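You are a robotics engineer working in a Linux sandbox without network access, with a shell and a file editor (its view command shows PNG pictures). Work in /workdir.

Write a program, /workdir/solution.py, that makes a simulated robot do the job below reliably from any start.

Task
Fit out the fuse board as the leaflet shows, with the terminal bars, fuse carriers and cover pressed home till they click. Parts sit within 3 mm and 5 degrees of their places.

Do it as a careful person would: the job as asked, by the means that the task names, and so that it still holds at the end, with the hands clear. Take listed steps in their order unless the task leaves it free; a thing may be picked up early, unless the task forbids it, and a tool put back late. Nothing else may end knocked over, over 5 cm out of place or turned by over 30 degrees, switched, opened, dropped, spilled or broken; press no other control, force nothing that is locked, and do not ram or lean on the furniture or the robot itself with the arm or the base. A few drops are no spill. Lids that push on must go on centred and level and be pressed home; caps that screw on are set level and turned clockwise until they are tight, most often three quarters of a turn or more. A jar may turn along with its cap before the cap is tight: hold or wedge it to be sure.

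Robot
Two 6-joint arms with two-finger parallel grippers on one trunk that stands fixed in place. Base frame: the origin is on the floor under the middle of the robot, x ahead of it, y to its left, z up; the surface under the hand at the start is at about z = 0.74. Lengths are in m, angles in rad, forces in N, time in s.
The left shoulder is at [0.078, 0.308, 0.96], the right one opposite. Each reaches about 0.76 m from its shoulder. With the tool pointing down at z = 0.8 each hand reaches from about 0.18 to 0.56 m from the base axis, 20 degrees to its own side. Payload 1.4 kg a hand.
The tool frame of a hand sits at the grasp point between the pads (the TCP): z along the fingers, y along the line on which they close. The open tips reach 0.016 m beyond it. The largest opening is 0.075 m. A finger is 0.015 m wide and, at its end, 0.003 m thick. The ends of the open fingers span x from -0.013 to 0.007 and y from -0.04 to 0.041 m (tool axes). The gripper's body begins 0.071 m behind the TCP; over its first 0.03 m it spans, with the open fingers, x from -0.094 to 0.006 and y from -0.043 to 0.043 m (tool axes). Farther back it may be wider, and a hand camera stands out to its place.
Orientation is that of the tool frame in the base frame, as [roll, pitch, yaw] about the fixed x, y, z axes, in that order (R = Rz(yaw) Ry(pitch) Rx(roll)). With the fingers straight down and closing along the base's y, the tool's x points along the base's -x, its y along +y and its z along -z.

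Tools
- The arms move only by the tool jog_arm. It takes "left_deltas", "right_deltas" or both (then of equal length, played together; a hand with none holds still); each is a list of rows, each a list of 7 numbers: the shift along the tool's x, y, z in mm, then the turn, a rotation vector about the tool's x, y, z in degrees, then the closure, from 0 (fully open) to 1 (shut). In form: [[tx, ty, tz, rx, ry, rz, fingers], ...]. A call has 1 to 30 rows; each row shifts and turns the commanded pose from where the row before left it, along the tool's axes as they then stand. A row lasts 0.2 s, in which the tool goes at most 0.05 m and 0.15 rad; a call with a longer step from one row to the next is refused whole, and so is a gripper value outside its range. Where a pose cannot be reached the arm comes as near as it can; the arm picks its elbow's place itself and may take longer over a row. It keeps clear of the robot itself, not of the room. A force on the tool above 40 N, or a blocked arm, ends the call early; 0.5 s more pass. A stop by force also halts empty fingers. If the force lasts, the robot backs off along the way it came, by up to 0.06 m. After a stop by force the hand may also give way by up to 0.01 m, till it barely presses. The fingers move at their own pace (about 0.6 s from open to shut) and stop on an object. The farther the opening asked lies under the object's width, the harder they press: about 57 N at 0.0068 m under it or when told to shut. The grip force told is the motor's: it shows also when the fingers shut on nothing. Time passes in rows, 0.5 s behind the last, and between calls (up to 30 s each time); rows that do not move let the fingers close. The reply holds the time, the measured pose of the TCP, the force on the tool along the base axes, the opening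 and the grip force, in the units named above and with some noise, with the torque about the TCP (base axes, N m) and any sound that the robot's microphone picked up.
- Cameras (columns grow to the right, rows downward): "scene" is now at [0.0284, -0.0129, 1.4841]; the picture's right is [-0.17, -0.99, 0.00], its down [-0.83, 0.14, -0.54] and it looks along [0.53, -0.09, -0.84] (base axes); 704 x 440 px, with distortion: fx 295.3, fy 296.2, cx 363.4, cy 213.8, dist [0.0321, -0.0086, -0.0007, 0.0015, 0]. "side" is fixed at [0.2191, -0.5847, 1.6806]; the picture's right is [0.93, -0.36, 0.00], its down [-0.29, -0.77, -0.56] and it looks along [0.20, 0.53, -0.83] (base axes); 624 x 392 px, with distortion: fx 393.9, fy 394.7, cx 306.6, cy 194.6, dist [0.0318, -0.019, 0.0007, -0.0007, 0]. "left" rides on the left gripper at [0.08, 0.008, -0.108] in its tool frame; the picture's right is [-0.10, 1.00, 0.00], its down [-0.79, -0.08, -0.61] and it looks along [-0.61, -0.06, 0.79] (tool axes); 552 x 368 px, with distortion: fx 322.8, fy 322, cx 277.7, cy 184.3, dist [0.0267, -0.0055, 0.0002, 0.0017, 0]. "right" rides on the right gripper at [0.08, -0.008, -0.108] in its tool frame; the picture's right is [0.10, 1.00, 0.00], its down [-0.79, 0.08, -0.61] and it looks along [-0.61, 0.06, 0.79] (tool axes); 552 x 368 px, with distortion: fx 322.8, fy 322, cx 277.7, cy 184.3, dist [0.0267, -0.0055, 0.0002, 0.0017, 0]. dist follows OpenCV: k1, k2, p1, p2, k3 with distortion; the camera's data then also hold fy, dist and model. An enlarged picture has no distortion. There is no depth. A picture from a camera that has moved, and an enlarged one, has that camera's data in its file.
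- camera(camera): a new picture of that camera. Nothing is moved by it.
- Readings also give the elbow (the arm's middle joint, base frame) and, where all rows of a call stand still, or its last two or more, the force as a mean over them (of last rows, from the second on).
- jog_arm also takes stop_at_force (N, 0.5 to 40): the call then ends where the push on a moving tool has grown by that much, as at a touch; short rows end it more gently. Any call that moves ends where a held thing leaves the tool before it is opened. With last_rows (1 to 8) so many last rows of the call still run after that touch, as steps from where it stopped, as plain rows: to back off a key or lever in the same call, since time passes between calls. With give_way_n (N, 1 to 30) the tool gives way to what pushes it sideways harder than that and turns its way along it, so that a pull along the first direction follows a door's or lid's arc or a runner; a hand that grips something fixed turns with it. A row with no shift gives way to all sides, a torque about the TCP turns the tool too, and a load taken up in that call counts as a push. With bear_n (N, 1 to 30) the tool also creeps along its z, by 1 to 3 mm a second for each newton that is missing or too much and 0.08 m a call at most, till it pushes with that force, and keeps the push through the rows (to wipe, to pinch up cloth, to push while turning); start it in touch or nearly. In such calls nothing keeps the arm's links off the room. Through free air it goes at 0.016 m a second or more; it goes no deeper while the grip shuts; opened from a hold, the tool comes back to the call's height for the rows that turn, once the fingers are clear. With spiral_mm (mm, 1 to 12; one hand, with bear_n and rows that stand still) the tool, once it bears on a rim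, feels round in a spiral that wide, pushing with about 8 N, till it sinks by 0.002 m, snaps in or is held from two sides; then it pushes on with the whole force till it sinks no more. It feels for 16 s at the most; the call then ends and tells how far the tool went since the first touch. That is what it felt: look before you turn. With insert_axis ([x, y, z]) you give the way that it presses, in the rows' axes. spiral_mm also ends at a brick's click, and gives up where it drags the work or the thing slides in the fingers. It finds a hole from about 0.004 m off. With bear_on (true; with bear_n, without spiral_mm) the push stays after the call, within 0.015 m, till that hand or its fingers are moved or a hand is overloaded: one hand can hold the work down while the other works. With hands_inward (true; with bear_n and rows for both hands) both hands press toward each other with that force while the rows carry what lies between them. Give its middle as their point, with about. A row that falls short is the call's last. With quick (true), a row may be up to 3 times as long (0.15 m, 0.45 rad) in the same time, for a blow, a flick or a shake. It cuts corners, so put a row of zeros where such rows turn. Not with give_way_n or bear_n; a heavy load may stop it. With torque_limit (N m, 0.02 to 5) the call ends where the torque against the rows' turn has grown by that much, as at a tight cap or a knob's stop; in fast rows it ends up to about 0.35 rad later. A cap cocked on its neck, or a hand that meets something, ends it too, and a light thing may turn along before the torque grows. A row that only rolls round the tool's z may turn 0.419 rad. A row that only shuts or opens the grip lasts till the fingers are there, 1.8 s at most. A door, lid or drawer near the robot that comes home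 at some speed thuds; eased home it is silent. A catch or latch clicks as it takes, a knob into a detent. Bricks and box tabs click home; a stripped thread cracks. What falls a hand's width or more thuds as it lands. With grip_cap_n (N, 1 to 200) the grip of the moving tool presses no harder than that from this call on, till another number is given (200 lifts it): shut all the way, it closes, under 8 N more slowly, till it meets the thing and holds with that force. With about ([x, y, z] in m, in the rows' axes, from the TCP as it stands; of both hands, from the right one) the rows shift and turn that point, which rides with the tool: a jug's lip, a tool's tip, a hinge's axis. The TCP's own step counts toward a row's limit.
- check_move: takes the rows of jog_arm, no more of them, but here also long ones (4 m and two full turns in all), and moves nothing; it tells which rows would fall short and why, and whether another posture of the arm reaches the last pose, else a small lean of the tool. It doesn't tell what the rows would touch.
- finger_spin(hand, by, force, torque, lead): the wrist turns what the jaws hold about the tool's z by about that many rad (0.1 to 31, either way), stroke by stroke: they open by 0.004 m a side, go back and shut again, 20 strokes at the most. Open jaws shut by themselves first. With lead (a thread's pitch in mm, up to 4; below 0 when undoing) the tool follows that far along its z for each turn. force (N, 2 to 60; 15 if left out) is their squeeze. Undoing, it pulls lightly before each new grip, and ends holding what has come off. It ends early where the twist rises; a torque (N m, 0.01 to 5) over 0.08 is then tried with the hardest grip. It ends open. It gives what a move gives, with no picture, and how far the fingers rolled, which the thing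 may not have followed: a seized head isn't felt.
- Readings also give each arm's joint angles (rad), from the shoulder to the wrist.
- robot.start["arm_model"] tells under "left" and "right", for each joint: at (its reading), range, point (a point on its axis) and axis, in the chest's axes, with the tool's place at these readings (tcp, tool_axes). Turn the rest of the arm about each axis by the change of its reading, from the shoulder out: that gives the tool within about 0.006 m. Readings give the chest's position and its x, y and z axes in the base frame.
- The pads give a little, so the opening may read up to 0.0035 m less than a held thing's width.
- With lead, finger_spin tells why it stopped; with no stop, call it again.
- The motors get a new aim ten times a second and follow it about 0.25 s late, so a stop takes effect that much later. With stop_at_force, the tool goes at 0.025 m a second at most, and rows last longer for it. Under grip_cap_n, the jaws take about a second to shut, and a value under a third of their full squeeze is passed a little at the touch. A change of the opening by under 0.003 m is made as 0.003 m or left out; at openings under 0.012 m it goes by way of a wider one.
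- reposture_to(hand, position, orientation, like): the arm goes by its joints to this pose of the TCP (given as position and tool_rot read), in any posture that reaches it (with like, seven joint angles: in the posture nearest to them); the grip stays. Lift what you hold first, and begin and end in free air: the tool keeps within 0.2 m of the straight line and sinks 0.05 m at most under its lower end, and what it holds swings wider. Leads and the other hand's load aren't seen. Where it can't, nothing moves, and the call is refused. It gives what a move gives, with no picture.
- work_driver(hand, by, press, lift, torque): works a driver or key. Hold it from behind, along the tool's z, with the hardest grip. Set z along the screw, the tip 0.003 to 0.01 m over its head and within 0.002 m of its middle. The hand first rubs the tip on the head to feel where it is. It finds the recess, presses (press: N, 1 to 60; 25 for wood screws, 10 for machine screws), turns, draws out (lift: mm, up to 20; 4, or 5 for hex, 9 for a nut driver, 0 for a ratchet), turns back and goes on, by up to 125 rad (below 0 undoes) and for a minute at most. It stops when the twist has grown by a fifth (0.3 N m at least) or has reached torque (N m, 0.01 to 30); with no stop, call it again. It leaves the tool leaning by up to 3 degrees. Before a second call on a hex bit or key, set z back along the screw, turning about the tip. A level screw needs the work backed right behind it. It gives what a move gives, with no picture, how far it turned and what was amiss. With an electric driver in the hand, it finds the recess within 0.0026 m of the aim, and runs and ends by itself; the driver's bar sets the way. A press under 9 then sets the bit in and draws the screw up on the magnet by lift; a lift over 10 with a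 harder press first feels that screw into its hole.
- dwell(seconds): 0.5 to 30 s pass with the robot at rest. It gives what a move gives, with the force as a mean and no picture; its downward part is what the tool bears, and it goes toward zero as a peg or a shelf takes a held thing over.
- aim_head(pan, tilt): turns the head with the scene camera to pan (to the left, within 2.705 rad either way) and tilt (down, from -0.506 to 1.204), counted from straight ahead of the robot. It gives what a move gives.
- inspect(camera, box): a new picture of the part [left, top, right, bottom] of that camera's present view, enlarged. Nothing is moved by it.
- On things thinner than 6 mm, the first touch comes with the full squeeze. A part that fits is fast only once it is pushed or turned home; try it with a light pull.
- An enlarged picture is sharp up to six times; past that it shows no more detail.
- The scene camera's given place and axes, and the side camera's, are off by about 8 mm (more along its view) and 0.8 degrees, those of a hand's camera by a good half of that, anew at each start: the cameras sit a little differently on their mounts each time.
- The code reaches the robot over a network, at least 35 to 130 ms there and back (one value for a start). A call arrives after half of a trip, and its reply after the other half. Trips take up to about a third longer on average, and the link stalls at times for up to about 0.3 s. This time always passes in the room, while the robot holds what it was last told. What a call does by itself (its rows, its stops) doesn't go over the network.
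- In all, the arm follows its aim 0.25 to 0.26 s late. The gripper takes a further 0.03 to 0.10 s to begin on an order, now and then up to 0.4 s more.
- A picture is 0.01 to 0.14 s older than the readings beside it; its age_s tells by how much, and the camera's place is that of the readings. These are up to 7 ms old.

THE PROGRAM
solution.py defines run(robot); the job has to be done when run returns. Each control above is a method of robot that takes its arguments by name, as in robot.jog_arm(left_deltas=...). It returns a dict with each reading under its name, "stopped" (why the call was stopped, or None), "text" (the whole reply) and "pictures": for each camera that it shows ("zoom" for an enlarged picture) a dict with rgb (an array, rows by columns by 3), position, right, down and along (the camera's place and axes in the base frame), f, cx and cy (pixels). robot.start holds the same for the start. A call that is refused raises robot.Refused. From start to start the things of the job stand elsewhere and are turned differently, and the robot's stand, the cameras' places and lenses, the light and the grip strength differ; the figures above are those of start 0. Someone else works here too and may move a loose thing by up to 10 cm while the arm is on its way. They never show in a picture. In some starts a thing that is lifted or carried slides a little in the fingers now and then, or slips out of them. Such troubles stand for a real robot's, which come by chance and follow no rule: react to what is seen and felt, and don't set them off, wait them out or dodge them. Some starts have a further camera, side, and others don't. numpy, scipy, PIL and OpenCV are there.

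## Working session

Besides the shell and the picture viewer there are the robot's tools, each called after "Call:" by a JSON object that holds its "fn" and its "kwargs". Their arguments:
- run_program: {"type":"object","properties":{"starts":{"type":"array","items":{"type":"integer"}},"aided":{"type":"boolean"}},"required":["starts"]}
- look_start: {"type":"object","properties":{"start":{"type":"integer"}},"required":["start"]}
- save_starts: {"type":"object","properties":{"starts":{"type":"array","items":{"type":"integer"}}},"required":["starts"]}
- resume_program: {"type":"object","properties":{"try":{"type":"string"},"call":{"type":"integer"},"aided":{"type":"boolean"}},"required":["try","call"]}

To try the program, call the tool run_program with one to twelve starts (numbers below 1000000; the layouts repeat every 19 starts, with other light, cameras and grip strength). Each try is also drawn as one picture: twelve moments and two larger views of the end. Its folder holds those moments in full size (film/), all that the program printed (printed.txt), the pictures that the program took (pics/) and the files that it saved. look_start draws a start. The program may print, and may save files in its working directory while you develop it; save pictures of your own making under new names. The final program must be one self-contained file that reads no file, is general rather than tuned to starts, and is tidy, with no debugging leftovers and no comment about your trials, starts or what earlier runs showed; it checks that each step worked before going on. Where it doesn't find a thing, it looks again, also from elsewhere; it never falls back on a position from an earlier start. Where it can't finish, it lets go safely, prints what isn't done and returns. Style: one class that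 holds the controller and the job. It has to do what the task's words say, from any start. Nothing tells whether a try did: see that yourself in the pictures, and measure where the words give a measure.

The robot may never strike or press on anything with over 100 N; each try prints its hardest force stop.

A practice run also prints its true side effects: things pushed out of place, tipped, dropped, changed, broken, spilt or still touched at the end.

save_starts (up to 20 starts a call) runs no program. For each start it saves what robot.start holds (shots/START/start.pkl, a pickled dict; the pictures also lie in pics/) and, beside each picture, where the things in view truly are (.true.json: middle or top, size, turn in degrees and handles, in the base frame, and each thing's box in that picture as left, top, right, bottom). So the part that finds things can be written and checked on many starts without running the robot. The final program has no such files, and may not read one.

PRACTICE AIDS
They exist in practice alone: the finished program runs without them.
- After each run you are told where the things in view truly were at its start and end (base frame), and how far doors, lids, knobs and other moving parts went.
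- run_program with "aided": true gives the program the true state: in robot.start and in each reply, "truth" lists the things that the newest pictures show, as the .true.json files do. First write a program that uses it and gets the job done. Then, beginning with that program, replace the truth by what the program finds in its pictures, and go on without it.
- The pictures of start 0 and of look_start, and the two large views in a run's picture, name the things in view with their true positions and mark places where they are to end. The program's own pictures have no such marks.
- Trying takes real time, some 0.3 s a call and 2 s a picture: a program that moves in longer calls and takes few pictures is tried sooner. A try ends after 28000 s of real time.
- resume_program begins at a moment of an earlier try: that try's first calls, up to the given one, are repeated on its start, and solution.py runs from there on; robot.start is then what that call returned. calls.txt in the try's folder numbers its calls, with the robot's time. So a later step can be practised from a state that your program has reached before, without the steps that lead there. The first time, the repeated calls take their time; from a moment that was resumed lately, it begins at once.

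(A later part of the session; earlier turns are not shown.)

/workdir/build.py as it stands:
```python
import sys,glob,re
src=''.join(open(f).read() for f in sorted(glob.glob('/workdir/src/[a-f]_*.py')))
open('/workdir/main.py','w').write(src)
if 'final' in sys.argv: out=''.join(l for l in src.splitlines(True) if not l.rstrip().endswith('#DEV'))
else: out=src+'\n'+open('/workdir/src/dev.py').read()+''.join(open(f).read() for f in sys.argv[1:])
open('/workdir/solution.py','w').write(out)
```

View /workdir/tmp/a.png

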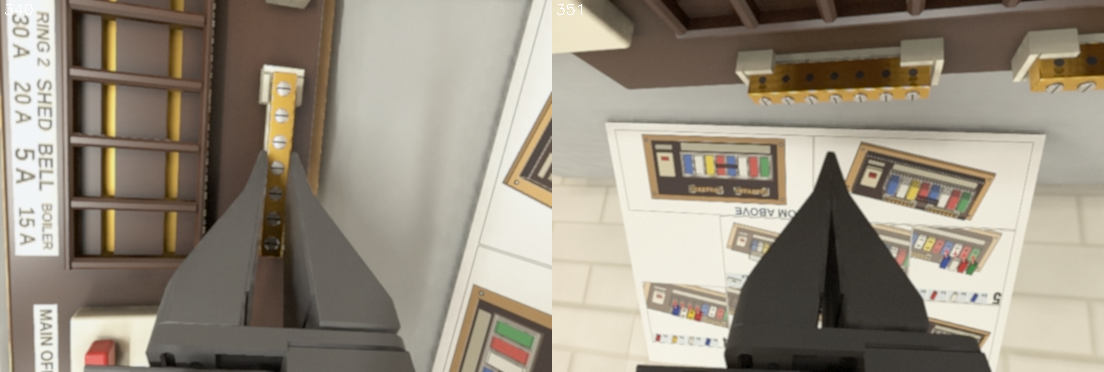

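```bash
cd /workdir; ls; ls src tmp | head -120; wc -l src/*.py; cat tmp/s_out.py; cat resume.py
```

```text
build.py
devbase.py
exp.py
kin.py
main.py
n.sh
pics
resume.py
runs
shots
show.py
solution.py
src
start0
tmp
util.py
vis.py
visdev.py
src:
a_head.py
b_models.py
c_vision.py
d_find.py
d_gone.py
dev.py
e_arm.py
f_job.py

tmp:
G.pkl
a.png
a1.png
aims.py
b.png
b1.png
b2.png
b3.png
barfit.py
barstat.py
bench.py
bl.py
blk.py
boards.pkl
bundle0.py
bundle1.py
bundle2.py
c13.py
c14.py
c15.py
cal1.py
cal2.py
cal3.py
cal4.py
cal5.py
calls.py
carstat.py
e1.py
e2.py
e3.py
e30.py
e31.py
e32.py
e33.py
e34.py
e35.py
e36.py
e37.py
e38.py
e39.py
e4.py
e40.py
e41.py
e42.py
e43.py
e44.py
ed.py
ends.py
eps.py
exam.py
exam_head.pkl
eye.py
f0.txt
f1.txt
fallen.py
final_v1.py
fr.py
geo.py
heldstat.py
j.py
jerr.py
lay.pkl
lay.py
lay2.pkl
lay2.py
leaf.py
maps.py
mark.py
meas.py
mk_states.py
mk_surveys.py
moved.py
o.txt
o1.txt
o2.txt
p1.txt
p2.txt
plans.py
pp.sh
push_stat.py
reach.py
rect.py
reg.py
s1.py
s_drop.py
s_like.py
s_old.py
s_out.py
s_prep.py
s_rim.py
s_shots.py
s_views.py
seated.txt
sh_stat.py
shots.py
slid.py
sol_048.py
sol_052_final.py
src_029
src_031
src_033
src_053
src_056
src_before_recovery
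st.py
st2.py
states.pkl
surv.py
surv2.py
   100 src/a_head.py
   159 src/b_models.py
   284 src/c_vision.py
   147 src/d_find.py
   148 src/d_gone.py
    62 src/dev.py
   219 src/e_arm.py
   827 src/f_job.py
  1946 total

def script(job):
    global AIMS
    aims = AIMS
    todo = [s for s in job.seats if not s.done]
    for seat, offset in zip([s for s in todo if s.kind == todo[0].kind], [(3.5, 0), (-3.5, 0), (3.5, 0)]):
        shape = KINDS[seat.kind]; old = dict(vars(shape))
        if seat.kind == "shield": AIMS, shape.caught, shape.firm = [offset], 14, 14
        else: shape.pushes = ()
        note('#### offset', offset)
        job.persist(seat, job.fill, "filled")
        AIMS = aims; vars(shape).update(old)
        if seat.kind == "cover": seat.pushed = 3
        job.persist(seat, job.finish, "done")
    for arm in job.arms: job.park(arm)
"""python3 resume.py RUN CALL [RUN CALL ...] [extra files] -> solution.py that goes on from those checkpoints (chosen by the clock)"""
import sys,subprocess,base64,zlib
from show import getlog,rundir
args=[a for a in sys.argv[1:] if not a.endswith('.py')]
subprocess.run(['python3','build.py',*[a for a in sys.argv[1:] if a.endswith('.py')]])
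out={}
for run,call in zip(args[::2],map(int,args[1::2])):
    L=getlog(run); assert call in L.states, sorted(L.states)
    out[[r['clock'] for n,_,_,r in L.calls if n==call][0]]=(call,base64.b64encode(zlib.compress(L.states[call]))); print(rundir(run),call)
open('solution.py','a').write(f"\nRESUME = {out!r}\n")
```

```bash
cd /workdir; cat src/f_job.py
```

```text
# ---------------------------------------------------------------- the controller and the job

LEANS = (-35, -30, -25, -20, -15, -10, 0, 10, 15, 20, 25, 30, 35, 40, 44, 48, 52, 56, 60, 64, 68)
ON_RIM = frame((0, 0, 1.5)) @ spin(x=-6)    # a shield that has its near end up on the pocket's rim
FLEX = 0.45    # mm for each newton by which the arm bends without its readings showing it
AIMS = ((-0.6, 0), (-2.2, 0), (1.2, 0), (-0.6, 2), (-0.6, -2), (-4, 0), (3, 0),
        (-2.5, 2), (-2.5, -2), (1.2, 2), (1.2, -2), (-0.6, 0))    # where to try when a part lands on a rim
NUDGES = ((0, 0), (-4, 0), (4, 0), (0, 2), (0, -2))    # sideways forces that free a part hanging on an edge
PUSHES = (4, 10, 14, 18, 21, 24, 27, 30)    # the forces with which the fingertips press a part home
GRIP_DOUBT = spread((0.6, 1.8, 1.5), (1.5, 1, 1))    # of a part's pose in the hand
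SLIDE_DOUBT = spread((0.3, 5, 4), (9, 1, 1))    # and what is added to that if the part has slid
FREE_PLACES = list(product((360, 405, 470), range(-120, 361, 60)))    # where parts may be put down on the way
FAR = 560.0    # a part that lies farther ahead may be out of a plain grip's reach
SHAKE = (0, 0.5, -0.5, 0.5, -0.5, 0)    # small rolls of the hand, which free the joints from their friction


class FuseBoardJob:
    """Steps that fail raise RuntimeError; the hand then lets go, looks again and tries anew."""

    def __init__(self, robot):
        self.robot = robot
        self.sizes = {name: picture["rgb"].shape[1::-1] for name, picture in robot.start["pictures"].items()}
        self.arms = [make_arm(name, robot.start) for name in ("left", "right")]
        self.seats, self.loose, self.rack, self.mirages, self.doubted = seats(), [], [], [], set()
        self.board = self.leaflet = self.head = self.whole = self.moved = self.working = self.pressed = None
        self.take_readings(robot.start)
        for arm in self.arms:
            arm.aim = arm.read
            arm.eye = inverse(make_view(robot.start["pictures"][arm.name]).told) @ arm.read

    # ------------------------------------------------------------ moving

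    def take_readings(self, reply):
        if self.pressed is not None and any(sound in str(reply.get("heard")) for sound in ("snap", "click")):
            self.pressed.filled = self.pressed.done = True
        for arm in self.arms:
            position, angles, joints = (reply[f"{arm.name}_{key}"] for key in ("position", "tool_rot", "joint angles"))
            arm.posture = dict(position=position, orientation=angles, like=joints)
            arm.read = frame(np.array(position) * 1000, Rotation.from_euler("xyz", angles).as_matrix())
            arm.joints = solve(arm, arm.read, np.array(joints)[JOINTS])[0]
            arm.pose = true_pose(arm, arm.joints)
            arm.opening = reply[f"{arm.name}_opening"] * 1000
            arm.force = np.array(reply[f"{arm.name}_ft_force"]) #DEV

    def send(self, arm, aims=(), pace=30.0, still=0, pushing=False):
        """Leads the command through poses, in rows rounded as the robot rounds them; False if a push is stopped."""
        if arm is not self.moved:
            self.hold_still(arm)
        rows = []
        for aim in aims:
            start, twist = arm.aim, between(arm.aim, aim)
            count = int(max(np.linalg.norm(twist[:3]) / pace, np.linalg.norm(twist[3:]) / 0.12)) + 1
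            for n in range(1, count + 1):
                row = between(arm.aim, start @ step(twist * n / count))
                rows.append([*row[:3].round(1), *np.degrees(row[3:]).round(2), arm.closure])
                arm.aim = arm.aim @ frame(rows[-1][:3]) @ spin(*rows[-1][3:6])
        rows = np.array(rows + [[0] * 6 + [arm.closure]] * still, float).tolist()
        for first in range(0, len(rows), 30):
            reply = self.robot.jog_arm(**{f"{arm.name}_deltas": rows[first:first + 30]})
            self.take_readings(reply)
            if reply["stopped"] or "out of reach" in reply["text"]:
                self.hold_still(arm)
                if pushing and reply["stopped"]:
                    return False
                raise RuntimeError(f"the {arm.name} arm was stopped: {reply['stopped'] or 'out of reach'}")
        return True

    def hold_still(self, arm):
        """A stop of either arm changes the commands of both by unknown amounts; this sets one to its reading."""
        self.moved, arm.aim = arm, arm.read
        with suppress(self.robot.Refused):
            self.take_readings(self.robot.reposture_to(hand=arm.name, **arm.posture))

    def set_fingers(self, arm, opening):
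        arm.closure = float(np.clip(1 - opening / FULL_OPENING, 0, 1))
        for _ in range(3):
            with suppress(RuntimeError):
                return self.send(arm, still=3)
        raise RuntimeError(f"the {arm.name} fingers do not move")

    def reach(self, arm, target):
        joints, room = joints_for(arm, target)
        if room < 2:
            raise RuntimeError(f"the {arm.name} arm cannot reach {target[:3, 3].round()}")
        return joints

    def command(self, arm, target, force=0.0, point=None, aside=(0, 0)):
        """The command that holds the tool at a pose while a point of it pushes down, and perhaps aside."""
        joints = self.reach(arm, target)
        weight = 0 if arm.held is None else KINDS[arm.held.thing.kind].weight
        lead = give(arm, joints, (*aside, weight - force), (0, 0, 0) if point is None else point - target[:3, 3])
        return frame(arm.trim) @ forward(arm, np.clip(joints + lead, arm.low + 0.02, arm.high - 0.02))[0]

    def glide(self, arm, target, pace=10.0, shake=SHAKE):
        """Goes straight to a nearby pose; gives how far the tool stays off, along the base axes."""
        aim = self.command(arm, target)
        self.send(arm, [aim @ spin(z=roll) for roll in shake], pace)
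        return (arm.pose - target)[:3, 3]

    def settle(self, arm, target, within=1.0, pace=10.0, rounds=5):
        """Glides to a pose and trims the command until the tool is there."""
        for count in range(rounds):
            miss = self.glide(arm, target, pace)
            note('  settle', miss) #DEV
            if np.linalg.norm(miss[:2]) < within and abs(miss[2]) < 2 + within:
                break
            arm.trim = np.clip(arm.trim - (0.4 if count else 0.15) * miss, (-4, -4, -4), (4, 4, 12))
        return miss

    def rise(self, arm, height, pace=6.0):
        """Goes straight up, and a little towards the robot if the arm is at full stretch."""
        target = drawn_back(arm, raised(arm.pose, height), 7)
        for _ in range(3):
            if self.glide(arm, target, pace, SHAKE[-3:])[2] > -4:
                break

    def sweep(self, arm, *stations, pace=35.0):
        """A free move by the joints, through these joint angles."""
        path = [solve(arm, arm.aim, arm.joints)[0]]
        for joints in np.clip(stations, arm.low + 0.04, arm.high - 0.04):
            path += list(np.linspace(path[-1], joints, int(np.abs(joints - path[-1]).max() / 0.11) + 2)[1:])
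        arm.trim = np.zeros(3)
        self.send(arm, [forward(arm, joints)[0] for joints in path[1:]], pace)

    def known(self, without=None):
        things = [(thing.model, thing.pose) for thing in self.loose if thing is not without]
        return [(self.board_model(), self.board), self.leaflet, *things]

    def obstacles(self, without=None):
        return self.known(without) + self.rack

    def travel(self, arm, target):
        """Goes to a pose over everything in between, and not along the leaflet at the back."""
        points = hand_points(FULL_OPENING * (1 - arm.closure) if arm.held is None else arm.opening)
        if arm.held is not None:
            points = np.r_[points, apply(arm.held.pose, surface_points(arm.held.model))]
        start, obstacles = arm.pose, self.obstacles()
        drawn = [frame((min(0, 600 - pose[0, 3]), 0, 0)) @ pose for pose in (start, target)]
        way = [start, *drawn, target] if np.linalg.norm((start - target)[:2, 3]) > 60 else [start, target]
        level = min(max(start[2, 3], target[2, 3]), min(start[2, 3], target[2, 3]) + 60)
        floor = TABLE_Z + (62 if len(way) > 2 else 15)
        for lift in (0, 12, 25, 40, 55, 70, 90, 115):
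            stations = [joints_for(arm, drawn_back(arm, raised(pose, max(0, level + lift - pose[2, 3])), 11))[0]
                        for pose in way]
            swept = np.concatenate([apply(true_pose(arm, joints), points)
                                    for a, b in zip(stations, stations[1:])
                                    for joints in np.linspace(a, b, int(np.abs(a - b).max() / 0.04) + 2)])
            if swept[:, 2].min() > floor and clearance(swept, obstacles) > 12:
                break
        pace = 35 if arm.held is None else 25
        if level + lift > start[2, 3] + 10:
            self.sweep(arm, stations[0], pace=pace)
        self.sweep(arm, *stations[1:], pace=pace)
        if np.linalg.norm((true_pose(arm, stations[-1]) - target)[:3, 3]) > 2:
            self.sweep(arm, self.reach(arm, target), pace=15)

    def park(self, arm):
        """Takes the hand out of the head camera's view and out of the other hand's way."""
        target = pointing((170, arm.side * 540, 950), arm.side * 45)
        if self.board is None:
            self.sweep(arm, self.reach(arm, target))
        elif np.linalg.norm((arm.pose - target)[:3, 3]) > 60:
            self.travel(arm, target)

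    def approach(self, arm, target, opening):
        """Parks the other hand and brings this one, empty, to a pose."""
        self.park(self.arms[arm is self.arms[0]])
        self.working, arm.closure = arm, float(1 - opening / FULL_OPENING)
        self.travel(arm, target)

    def bear(self, arm, target, force, point=None, aside=(0, 0)):
        """Pushes a point down with a force; gives how far the tool is off the target."""
        aim = self.command(arm, target, force, point, aside)
        kept_up = self.send(arm, [aim @ spin(z=roll) for roll in SHAKE[-3:]], pace=10, pushing=True)
        miss = (arm.pose - target)[:3, 3] + (0, 0, FLEX * force * kept_up)
        note('bear', force, np.array(aside, float), arm.force, miss, between(target, arm.pose)[3:] * 57.3, self.pressed and self.pressed.done) #DEV
        return miss

    def strength(self, arm, target, point):
        """The hardest push that the arm can keep up in this pose."""
        return MOST_GIVE / np.abs(give(arm, joints_for(arm, target)[0], (0, 0, -1), point - target[:3, 3])).max()

    # ------------------------------------------------------------ seeing

    def picture(self, camera, box=None):
        box = (0, 0, *self.sizes[camera]) if box is None else box
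        return make_view(self.robot.inspect(camera=camera, box=[int(side) for side in box])["pictures"]["zoom"])

    def zoom_on(self, name, whole, camera, middle, reach):
        """An enlarged part of a camera's whole picture that holds the table this far round a point."""
        box = np.array(list(product((-1, 1), (-1, 1), (0, 1)))) * (*reach, 50) + (*middle[:2], TABLE_Z)
        pixels = project(whole, apply(inverse(camera), box))
        low, high = np.clip(pixels.min(0), 0, whole.size - 30), np.clip(pixels.max(0), 30, whole.size)
        return self.picture(name, np.minimum([*low, *high], self.sizes[name] * 2))

    def board_model(self, without=None):
        blocks = board_blocks()
        for seat in self.seats:
            if seat.filled and seat is not without:
                shape = KINDS[seat.kind]
                size = np.abs(seat.pose[:3, :3] @ shape.size)
                blocks.append(block(*apply(seat.pose, (0, 0, shape.base)), size, seat.colour, shape.radius, 0.4))
        return solid(blocks)

    def find_the_board(self):
        """Finds the board, from it the head camera's true pose, and the leaflet behind it."""
        for pan, tilt in ((0.0, 0.95), (0.15, 0.9), (-0.15, 1.0)):
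            self.take_readings(self.robot.aim_head(pan=pan, tilt=tilt))
            self.whole = self.picture("scene")
            rough = find_board(self.whole)
            if rough is None:
                continue
            view = self.zoom_on("scene", self.whole, self.whole.told, rough[:3, 3], (110, 215))
            fit = locate(view, self.board_model(), inverse(view.told) @ rough, spread(8, 1.5))
            if fit.quality > 0.5:
                board = levelled(view.told @ fit.pose, TABLE_Z)
                self.head = board @ inverse(fit.pose)
                self.leaflet = find_leaflet(self.whole, self.head, board)
                if self.leaflet is not None:
                    self.board = board
                    return
        raise RuntimeError("the board and its leaflet are not to be seen")

    def unseen(self):
        """The kinds and colours of the parts that are neither on the board nor known to lie elsewhere."""
        wanted = Counter((seat.kind, seat.colour) for seat in self.seats if not seat.filled)
        return list((wanted - Counter((thing.kind, thing.colour) for thing in self.loose)).elements())

    def chart(self, views, camera, spared=()):
        """The map of some pictures without the things that are known already, save their boxes of some colours."""
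        views, spared = [copied(view) for view in views], [RGB[colour] for colour in spared]
        for view, (model, pose) in product(views, self.known()):
            for span, colour in zip(model.span, model.colour):
                if tuple(colour) not in spared:
                    hide(view, apply(inverse(camera) @ pose, list(product(*span))), 1)
        return table_map(views, camera)

    def take_stock(self, name, whole, camera, views, untouched=()):
        """Adds the parts that a camera's pictures show; it looks closely at those that may have fallen."""
        for thing in find_parts(self.chart(views, camera), self.unseen(), self.mirages):
            if (thing.kind, thing.colour) not in self.doubted or any(same_place(thing, other) for other in untouched):
                self.loose.append(thing)
            elif thing.kind == "cover":
                thing.flat, thing.doubt = False, ASKEW_DOUBT
                self.loose.append(thing)
        note('stock', len(self.loose), self.unseen()) #DEV
        for kind, colour in (part for part in self.unseen() if part in self.doubted and part[0] != "cover"):
            chart = self.chart(views, camera, ("wood", "housing"))
            things = [discount(examine(self.zoom_on(name, whole, camera, point, (60, 60)), chart, kind, colour, point,
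                                       self.obstacles()), self.mirages) for point in patches(chart, colour)]
            for t in things: note('  fallen', t.score, t.flat, apply(t.pose, middle_of(kind)[:3, 3]), t.pose[2, :3], heading(t.pose @ lie_of(t.pose))) #DEV
            self.loose += sorted((thing for thing in things if thing.score > 0.27), key=lambda thing: thing.score)[-1:]

    def survey(self):
        """Finds the parts that are not yet on the board; the hands look for those hidden from the head."""
< truncated lines 256-543 >
...up."""
        with suppress(RuntimeError):
            self.send(arm, [self.command(arm, target, 1.2)], pace=15)
        note('eased', (arm.pose - target)[:3, 3]) #DEV
        held, arm.held = arm.held, None
        self.set_fingers(arm, held.width + slack)
        self.rise(arm, depth_of_grip(held.model, target @ held.pose, target, held.width) + 16, pace=4)

    def put_down(self, arm):
        """Stands the held part on its resting place on the table, or in the rack's slots."""
        thing, below, goal = arm.held.thing, KINDS[arm.held.thing.kind].below, true_pose(arm, arm.held.rest)
        self.travel(arm, drawn_back(arm, raised(goal, below + 22), 9))
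        for offset in AIMS if thing.ground == "wood" else [(0, 0)]:
            target = drawn_back(arm, frame((*offset, 0)) @ goal, 5)
            self.settle(arm, drawn_back(arm, raised(target, below + 8), 5), 1.0 if thing.ground == "wood" else 3.0)
            self.glide(arm, target, pace=2)
            if self.bear(arm, target, 2)[2] < 9:
                break
        thing.pose = levelled(arm.pose @ arm.held.pose, thing.pose[2, 3])
        self.loose.append(thing)
        self.let_go(arm, target, 10)

    def drag(self, plan):
        """Hooks a part from behind with the shut fingers and draws it along the table."""
        arm, thing = plan.arm, plan.thing
        arm.goal = thing.pose @ plan.grip
        self.approach(arm, drawn_back(arm, raised(arm.goal, 30), 11), 0)
        pose = self.sight_loose(arm, thing)
        if joints_for(arm, raised(pose @ plan.grip, 10))[1] < 2.5:
            return
        self.settle(arm, raised(pose @ plan.grip, 14), 2.0)
        target = self.sight_loose(arm, thing, pose) @ plan.grip
        self.glide(arm, target, pace=3)
        note('hooked', (arm.pose - target)[:3, 3]) #DEV
        self.send(arm, [self.command(arm, frame(plan.shift * share) @ target, 1.5) for share in np.linspace(0, 1, 8)],
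                  pace=6)
        note('dragged', (arm.pose - target)[:3, 3], arm.force) #DEV
        self.rise(arm, 30)
        thing.pose = frame(plan.shift) @ thing.pose
        self.sight_loose(arm, thing)

    def line_up(self, arm, place, height):
        """Holds the part true over a place; gives the tool's pose for the part at that place."""
        for count in range(4):
            over, within = (height, 1.0) if count else (height + 5, 2.5)
            self.settle(arm, raised(place @ inverse(arm.held.pose), over), within)
            view = self.look(arm)
            seen = self.sight_held(arm, view)
            board = self.sight_board(arm, view, apply(arm.eye @ arm.held.pose, corners(arm.held.model)))
            if seen and board is not None and count:
                note('off', (self.board @ inverse(board) @ arm.eye @ arm.held.pose - place)[:3, 3]) #DEV
                break
        target = place @ inverse(arm.held.pose)
        if np.linalg.norm((arm.pose - target)[:2, 3]) > 1:
            self.settle(arm, raised(target, height))
        return target

    def press_in(self, arm, target, seat):
        """Lowers the held part into its seat and presses it down; the seat is filled if it goes in."""
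        shape, self.pressed = KINDS[seat.kind], seat
        point = apply(target @ arm.held.pose, (0, 0, shape.base + shape.size[2] / 2))
        self.glide(arm, target, pace=2)
        height = self.bear(arm, target, 4, point)[2]
        if height > shape.caught:
            return
        most = max(1.25 * self.strength(arm, target, point), 11)
        for force in (force for force in shape.pushes if force <= most and not seat.done):
            for aside in NUDGES:
                height = self.bear(arm, target, force, point, aside)[2]
                if height < shape.firm or seat.done:
                    break
        seat.filled = seat.done or height < shape.firm

    def insert(self, seat, plan):
        """Fits the held part into its seat, trying all round the aim if it lands on a rim."""
        arm, shape, place = plan.arm, KINDS[seat.kind], self.board @ seat.pose @ plan.turned
        target = arm.goal = place @ inverse(arm.held.pose)
        mishaps = 0
        for offset in AIMS:
            try:
                if np.linalg.norm((arm.pose - target)[:2, 3]) > 20:
                    self.travel(arm, raised(target, shape.entry + 16))
                target = self.line_up(arm, frame((*offset, 0)) @ place, shape.entry + 6)
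                self.press_in(arm, target, seat)
            except RuntimeError as mishap:
                note('mishap', mishap) #DEV
                print(f"{seat.name}: {mishap}")
                arm.held.pose, mishaps = arm.held.gripped, mishaps + 1
                if not seat.filled:
                    self.retreat(arm)
            if seat.filled or not self.holds(arm) or mishaps == 4:
                break
        if not seat.filled:
            raise RuntimeError(f"the {seat.name} is not in")
        seat.fitting = arm, arm.held, place
        self.let_go(arm, target, shape.release)
        if seat.kind == "shield":
            seat.done = self.lies_flat(arm, seat)

    def plan_push(self, seat, gripping):
        """The arm, tool pose and opening with which a part in its seat can be pressed hardest, and the point."""
        place, shape = self.board @ seat.pose, KINDS[seat.kind]
        point, leans = apply(place, (0, 0, shape.press[0])), range(0, 50, 5)
        if gripping:
            ways = [(raised(place @ grasp(seat.kind, lean, flip), 5), shape.size[0] + slack)
                    for lean, flip, slack in product(leans, (0, 180), (16, 6))]
        else:
            ways = [(poking(point, yaw, lean), shape.press[1]) for lean, yaw in product(leans, (-30, -15, 0, 15, 30))]
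        around = [(self.board_model(seat), self.board), *self.obstacles()[1:]]
        return cheapest(Record(arm=arm, target=target, opening=opening, point=point,
                               cost=0.3 * self.strain(arm, raised(target, 4), opening, around) - 0.1 * opening
                               + 4 * (arm is not self.working) - self.strength(arm, target, point))
                        for arm, (target, opening) in product(self.arms, ways))

    def push_home(self, seat):
        """Presses a part that lies in its seat, ever harder until it clicks.

        The fingertips do that from above; but they can tip a tall carrier over, so that is gripped if it will serve.
        """
        gripping = seat.kind == "carrier" and seat.pushed % 3 < 2
        plan = self.plan_push(seat, gripping)
        arm, target, seat.pushed = plan.arm, plan.target, seat.pushed + 1
        note('== push', seat.name, arm.name, gripping, plan.opening, between(pointing(plan.point), target)[3:] * 57.3, self.strength(arm, target, plan.point)) #DEV
        arm.goal, over = target, 14 + 6 * gripping
        self.approach(arm, raised(target, over + 14), plan.opening)
        pose = self.sight_seated(arm, seat)
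        if seat.kind == "carrier" and pose is not None:
            target = frame(self.board[:3, 0] * apply(pose, (0, 0, top_of(seat.kind)))[0]) @ target
        self.settle(arm, raised(target, over), 1.0)
        self.pressed = seat
        first = self.glide(arm, target, pace=3)
        note('down', first) #DEV
        most = min(1.4 * self.strength(arm, target, plan.point) + 2, PUSHES[-1]) * (first[2] < 5 or not gripping)
        try:
            if gripping and most:
                self.set_fingers(arm, 0)
            for force in (force for force in PUSHES if force <= most):
                miss = self.bear(arm, target, force, plan.point)
                leeway = 8 if gripping or seat.kind == "cover" else 3, 4 + 0.2 * force
                drift = np.abs((miss - first) @ self.board[:3, :2]) / leeway
                if seat.done or drift.max() > 1 or not -8 < miss[2] < 13:
                    break
        finally:
            eased = self.command(arm, raised(plan.target, -3 * gripping), 1.2 * gripping)
            self.send(arm, [eased], pace=15, pushing=True)
            self.set_fingers(arm, plan.opening)
        self.rise(arm, over + 11, pace=4)

    def take_out(self, seat):
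        """Grips a part in its seat as it was held before, and takes it back to where it came from."""
        (arm, held, place), shape = seat.fitting, KINDS[seat.kind]
        held.pose, opening = held.gripped, held.width + shape.release + 1
        target = place @ inverse(held.pose)
        over = depth_of_grip(held.model, place, target, held.width) + 5
        self.approach(arm, drawn_back(arm, raised(target, over + 14), 9), opening)
        pose = self.sight_seated(arm, seat)
        if pose is not None:
            target = frame(apply(self.board @ seat.pose, pose[:3, 3]) - place[:3, 3]) @ target
        self.settle(arm, raised(target, over))
        miss = self.settle(arm, target, 1.2, pace=3, rounds=3)
        note('== out', seat.name, miss) #DEV
        if miss[2] > 3:
            raise RuntimeError(f"the fingers do not get down beside the {seat.name}")
        self.set_fingers(arm, 0)
        self.keep(arm, held, opening)
        seat.filled, seat.pushed = False, 0
        self.rise(arm, shape.entry + 8, pace=4)
        self.free_hand()

    def finish(self, seat):
        """Gets a part home that has been let go in its seat; one that will not go is taken out and fitted anew."""
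        shape = KINDS[seat.kind]
        if seat.filled and seat.pushed >= shape.patience:
            print(f"{seat.name}: taking it out to fit it anew")
            self.take_out(seat)
        if not seat.filled:
            self.fill(seat)
        if shape.press and not seat.done:
            self.push_home(seat)
        if not seat.done:
            raise RuntimeError(f"the {seat.name} is not home")

    def fill(self, seat):
        """Gets a fitting part into a seat, by way of the table if it lies awkwardly."""
        shape = KINDS[seat.kind]
        for _ in range(8):
            things = [thing for thing in self.loose if (thing.kind, thing.colour) == (seat.kind, seat.colour)]
            if not things:
                raise RuntimeError(f"there is no {seat.colour} {seat.kind} to be seen")
            settings = self.ways_to_set(things[0], self.board @ seat.pose, self.hands(*shape.leans), shape.tilts)
            slants = () if shape.tilts else shape.slants
            takings = [self.ways_to_take(thing, thing.pose, settings, slants) for thing in things]
            if plan := cheapest(self.plan(thing, ways, settings) for thing, ways in zip(things, takings)):
                note('==', seat.name, plan.arm.name, plan.take.lean, plan.take.roll, plan.take.skew, plan.take.opening, plan.cost, 'tilt', np.degrees(np.arcsin(plan.turned[2, 0]))) #DEV
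                if self.pick(plan):
                    return self.insert(seat, plan)
                continue
            upright = [thing for thing in things if turns_left(seat.kind, thing.pose) == 0]
            far = [thing for thing in things if thing.pose[0, 3] > FAR and abs(thing.pose[2, 1]) < 0.3]
            if plan := (cheapest(self.plan_relay(thing, settings) for thing in upright)
                        or cheapest(self.plan_turn(thing, settings) for thing in things if seat.kind != "cover")
                        or cheapest(self.plan_relay(thing, settings) for thing in far if seat.kind == "bar")):
                note('== move', plan.thing.pose[:3, 3], plan.thing.pose[2, :3], plan.arm.name, getattr(plan.take, 'way', None) or (plan.take.lean, plan.take.roll, plan.take.skew), plan.take.opening, plan.cost, 'to', plan.spot[:3, 3], plan.spot[2, :3], (plan.thing.pose @ plan.take.grip)[:3, 2], (plan.spot @ plan.turned @ plan.take.hold)[:3, 2]) #DEV
                if self.pick(plan):
                    self.put_down(plan.arm)
                    if plan.thing.pose[2, 2] < 0.99 or plan.spot[2, 2] < 0.99:
                        self.survey()
            elif plan := cheapest(self.plan_drag(thing) for thing in far):
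                note('== drag', plan.thing.pose[:2, 3], plan.arm.name, plan.shift) #DEV
                self.drag(plan)
            else:
                break
        self.mirages += [thing.pose for thing in things]
        raise RuntimeError(f"the {seat.colour} {seat.kind} cannot be got at")

    def prepare(self):
        for arm in self.arms:
            self.calibrate_camera(arm)
            self.park(arm)
        self.find_the_board()
        for arm in self.arms:
            self.calibrate_arm(arm)
        self.survey()

    def retreat(self, arm):
        """Lifts the hand clear, also through the stops that friction causes at full stretch."""
        target = drawn_back(arm, raised(arm.pose, 30), 16)
        for _ in range(6):
            with suppress(RuntimeError):
                self.glide(arm, target, 6, [0])
                return

    def free_hand(self):
        """After a mishap: lifts the working hand clear and puts what it holds back where that came from."""
        arm, self.pressed = self.working, None
        if arm is not None:
            self.retreat(arm)
            if self.holds(arm):
                self.put_down(arm)
            elif arm.held is not None:
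                self.loose.append(arm.held.thing)
            arm.held = None

    def persist(self, seat, task, state):
        """Works on a seat until it is in this state, looking the table over again after each mishap."""
        self.mirages = []
        for arm in self.arms:
            arm.failures = []
        for attempt in range(9):
            try:
                if attempt:
                    self.free_hand()
                    self.survey()
                if not getattr(seat, state):
                    task(seat)
                self.pressed = None
                return
            except (RuntimeError, self.robot.Refused) as mishap:
                note('MISHAP', mishap) #DEV
                print(f"{seat.name}: {mishap}")
                if self.working is not None:
                    self.working.failures.append(self.working.goal)
        raise RuntimeError(f"the {seat.name} could not be fitted")

    def run(self):
        try:
            self.prepare()
            for seat in self.seats:
                self.persist(seat, self.fill, "filled")
                self.persist(seat, self.finish, "done")
        except Exception as mishap:
            note(__import__('traceback').format_exc()) #DEV
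            print(f"Stopping: {mishap}.")
            for _ in range(3):
                with suppress(RuntimeError, self.robot.Refused):
                    self.free_hand()
        for arm in self.arms:
            with suppress(RuntimeError, self.robot.Refused):
                self.park(arm)
        missing = [seat.name for seat in self.seats if not seat.done]
        print("Not done: " + ", ".join(missing) + "." if missing else "The fuse board is fitted out.")


def run(robot):
    FuseBoardJob(robot).run()
```

```bash
cd /workdir; cp -r src tmp/src_058; python3 build.py final; wc -l solution.py; awk 'length>120' solution.py | wc -l; grep -n "note(\|DEV\|open(\|pickle\|truth" solution.py; grep -n "^class " solution.py; python3 -c "import solution; print('ok')"; python3 -m pyflakes solution.py 2>&1 | head; sed -n 1,110p solution.py
```

```text
1855 solution.py
0
1071:class FuseBoardJob:
ok
python3.13: No module named pyflakes
"""Fits out the fuse board: terminal bars, shields, fuse carriers and cover, in the leaflet's order.

The head camera finds the board and the loose parts. The hand cameras then fit box models of
the board and the parts to their pictures, which guides each grip and each insertion and
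teaches the program how far the soft arms are from their readings.
Lengths are in mm and poses are 4x4 matrices, in the base frame unless said otherwise.
"""
from collections import Counter
from contextlib import suppress
from functools import cache
from itertools import product
from types import SimpleNamespace as Record

import cv2
import numpy as np
from scipy.optimize import least_squares
from scipy.spatial.transform import Rotation

TABLE_Z = 740.0


# ---------------------------------------------------------------- poses

def turn(vector):
    return cv2.Rodrigues(np.array(vector, float))[0]


def frame(position=(0, 0, 0), axes=None):
    pose = np.eye(4)
    pose[:3, 3] = position
    if axes is not None:
        pose[:3, :3] = axes
    return pose


def spin(x=0.0, y=0.0, z=0.0):
    """A pure turn by a rotation vector in degrees."""
    return frame(axes=turn(np.radians([x, y, z])))


QUARTER_TURNS = np.array([frame(axes=axes.round()) for axes in Rotation.create_group("O").as_matrix()])


def raised(pose, height):
    return frame((0, 0, height)) @ pose


def inverse(pose):
    return frame(-pose[:3, :3].T @ pose[:3, 3], pose[:3, :3].T)


def apply(pose, points):
    return np.asarray(points, float) @ pose[:3, :3].T + pose[:3, 3]


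def step(twist):
    return frame(twist[:3], turn(twist[3:]))


def between(a, b):
    """The shift and the rotation vector that lead from pose a to pose b, in a's axes."""
    axes = a[:3, :3].T
    return np.r_[axes @ (b[:3, 3] - a[:3, 3]), Rotation.from_matrix(axes @ b[:3, :3]).as_rotvec()]


def spread(shift, degrees):
    """Covariance of a pose from its standard deviations."""
    return np.diag(np.r_[np.broadcast_to(shift, 3), np.radians(np.broadcast_to(degrees, 3))] ** 2)


def carried(cov, pose):
    """The covariance of a frame with this pose, expressed in the frame that the pose is given in."""
    adjoint = np.kron(np.eye(2), pose[:3, :3])
    adjoint[:3, 3:] = np.cross(pose[:3, 3], pose[:3, :3].T).T
    return adjoint @ cov @ adjoint.T


def heading(pose):
    return np.degrees(np.arctan2(pose[1, 0], pose[0, 0]))


def lie_of(pose):
    """The least quarter turn that brings a pose's z nearest to upright."""
    return max(QUARTER_TURNS, key=lambda lie: pose[2, :3] @ lie[:3, 2] + 1e-3 * np.trace(lie))


def levelled(pose, height=None):
    """A pose with the same heading but lying flat, at the same or a given height."""
    lie = lie_of(pose)
    return frame((*pose[:2, 3], pose[2, 3] if height is None else height)) @ spin(z=heading(pose @ lie)) @ lie.T


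def both_ways(angles):
    return (0, *(sign * angle for angle in angles for sign in (-1, 1)))


def cheapest(plans):
    return min(filter(None, plans), key=lambda plan: plan.cost, default=None)


# ---------------------------------------------------------------- what the things look like

RGB = dict(table=(155, 160, 152), wood=(185, 145, 85), housing=(75, 58, 52), frame=(45, 30, 25),
           cream=(225, 220, 185), paper=(240, 238, 215), brass=(205, 160, 55), brown=(75, 45, 35),
           green=(40, 130, 50), red=(190, 35, 30), white=(235, 235, 225), blue=(40, 60, 170),
           yellow=(225, 190, 30), clear=(125, 138, 132), steel=(170, 165, 160))
WAY_COLOURS = ("green", "red", "white", "blue", "red", "yellow", "white", "blue")

# The board's frame: x to the right, y away from the robot, z up from the table.
WAYS_X, WAYS_Y, WAY_PITCH, WAYS_TOP = -30.0, -12.6, 28.0, 45.9
```

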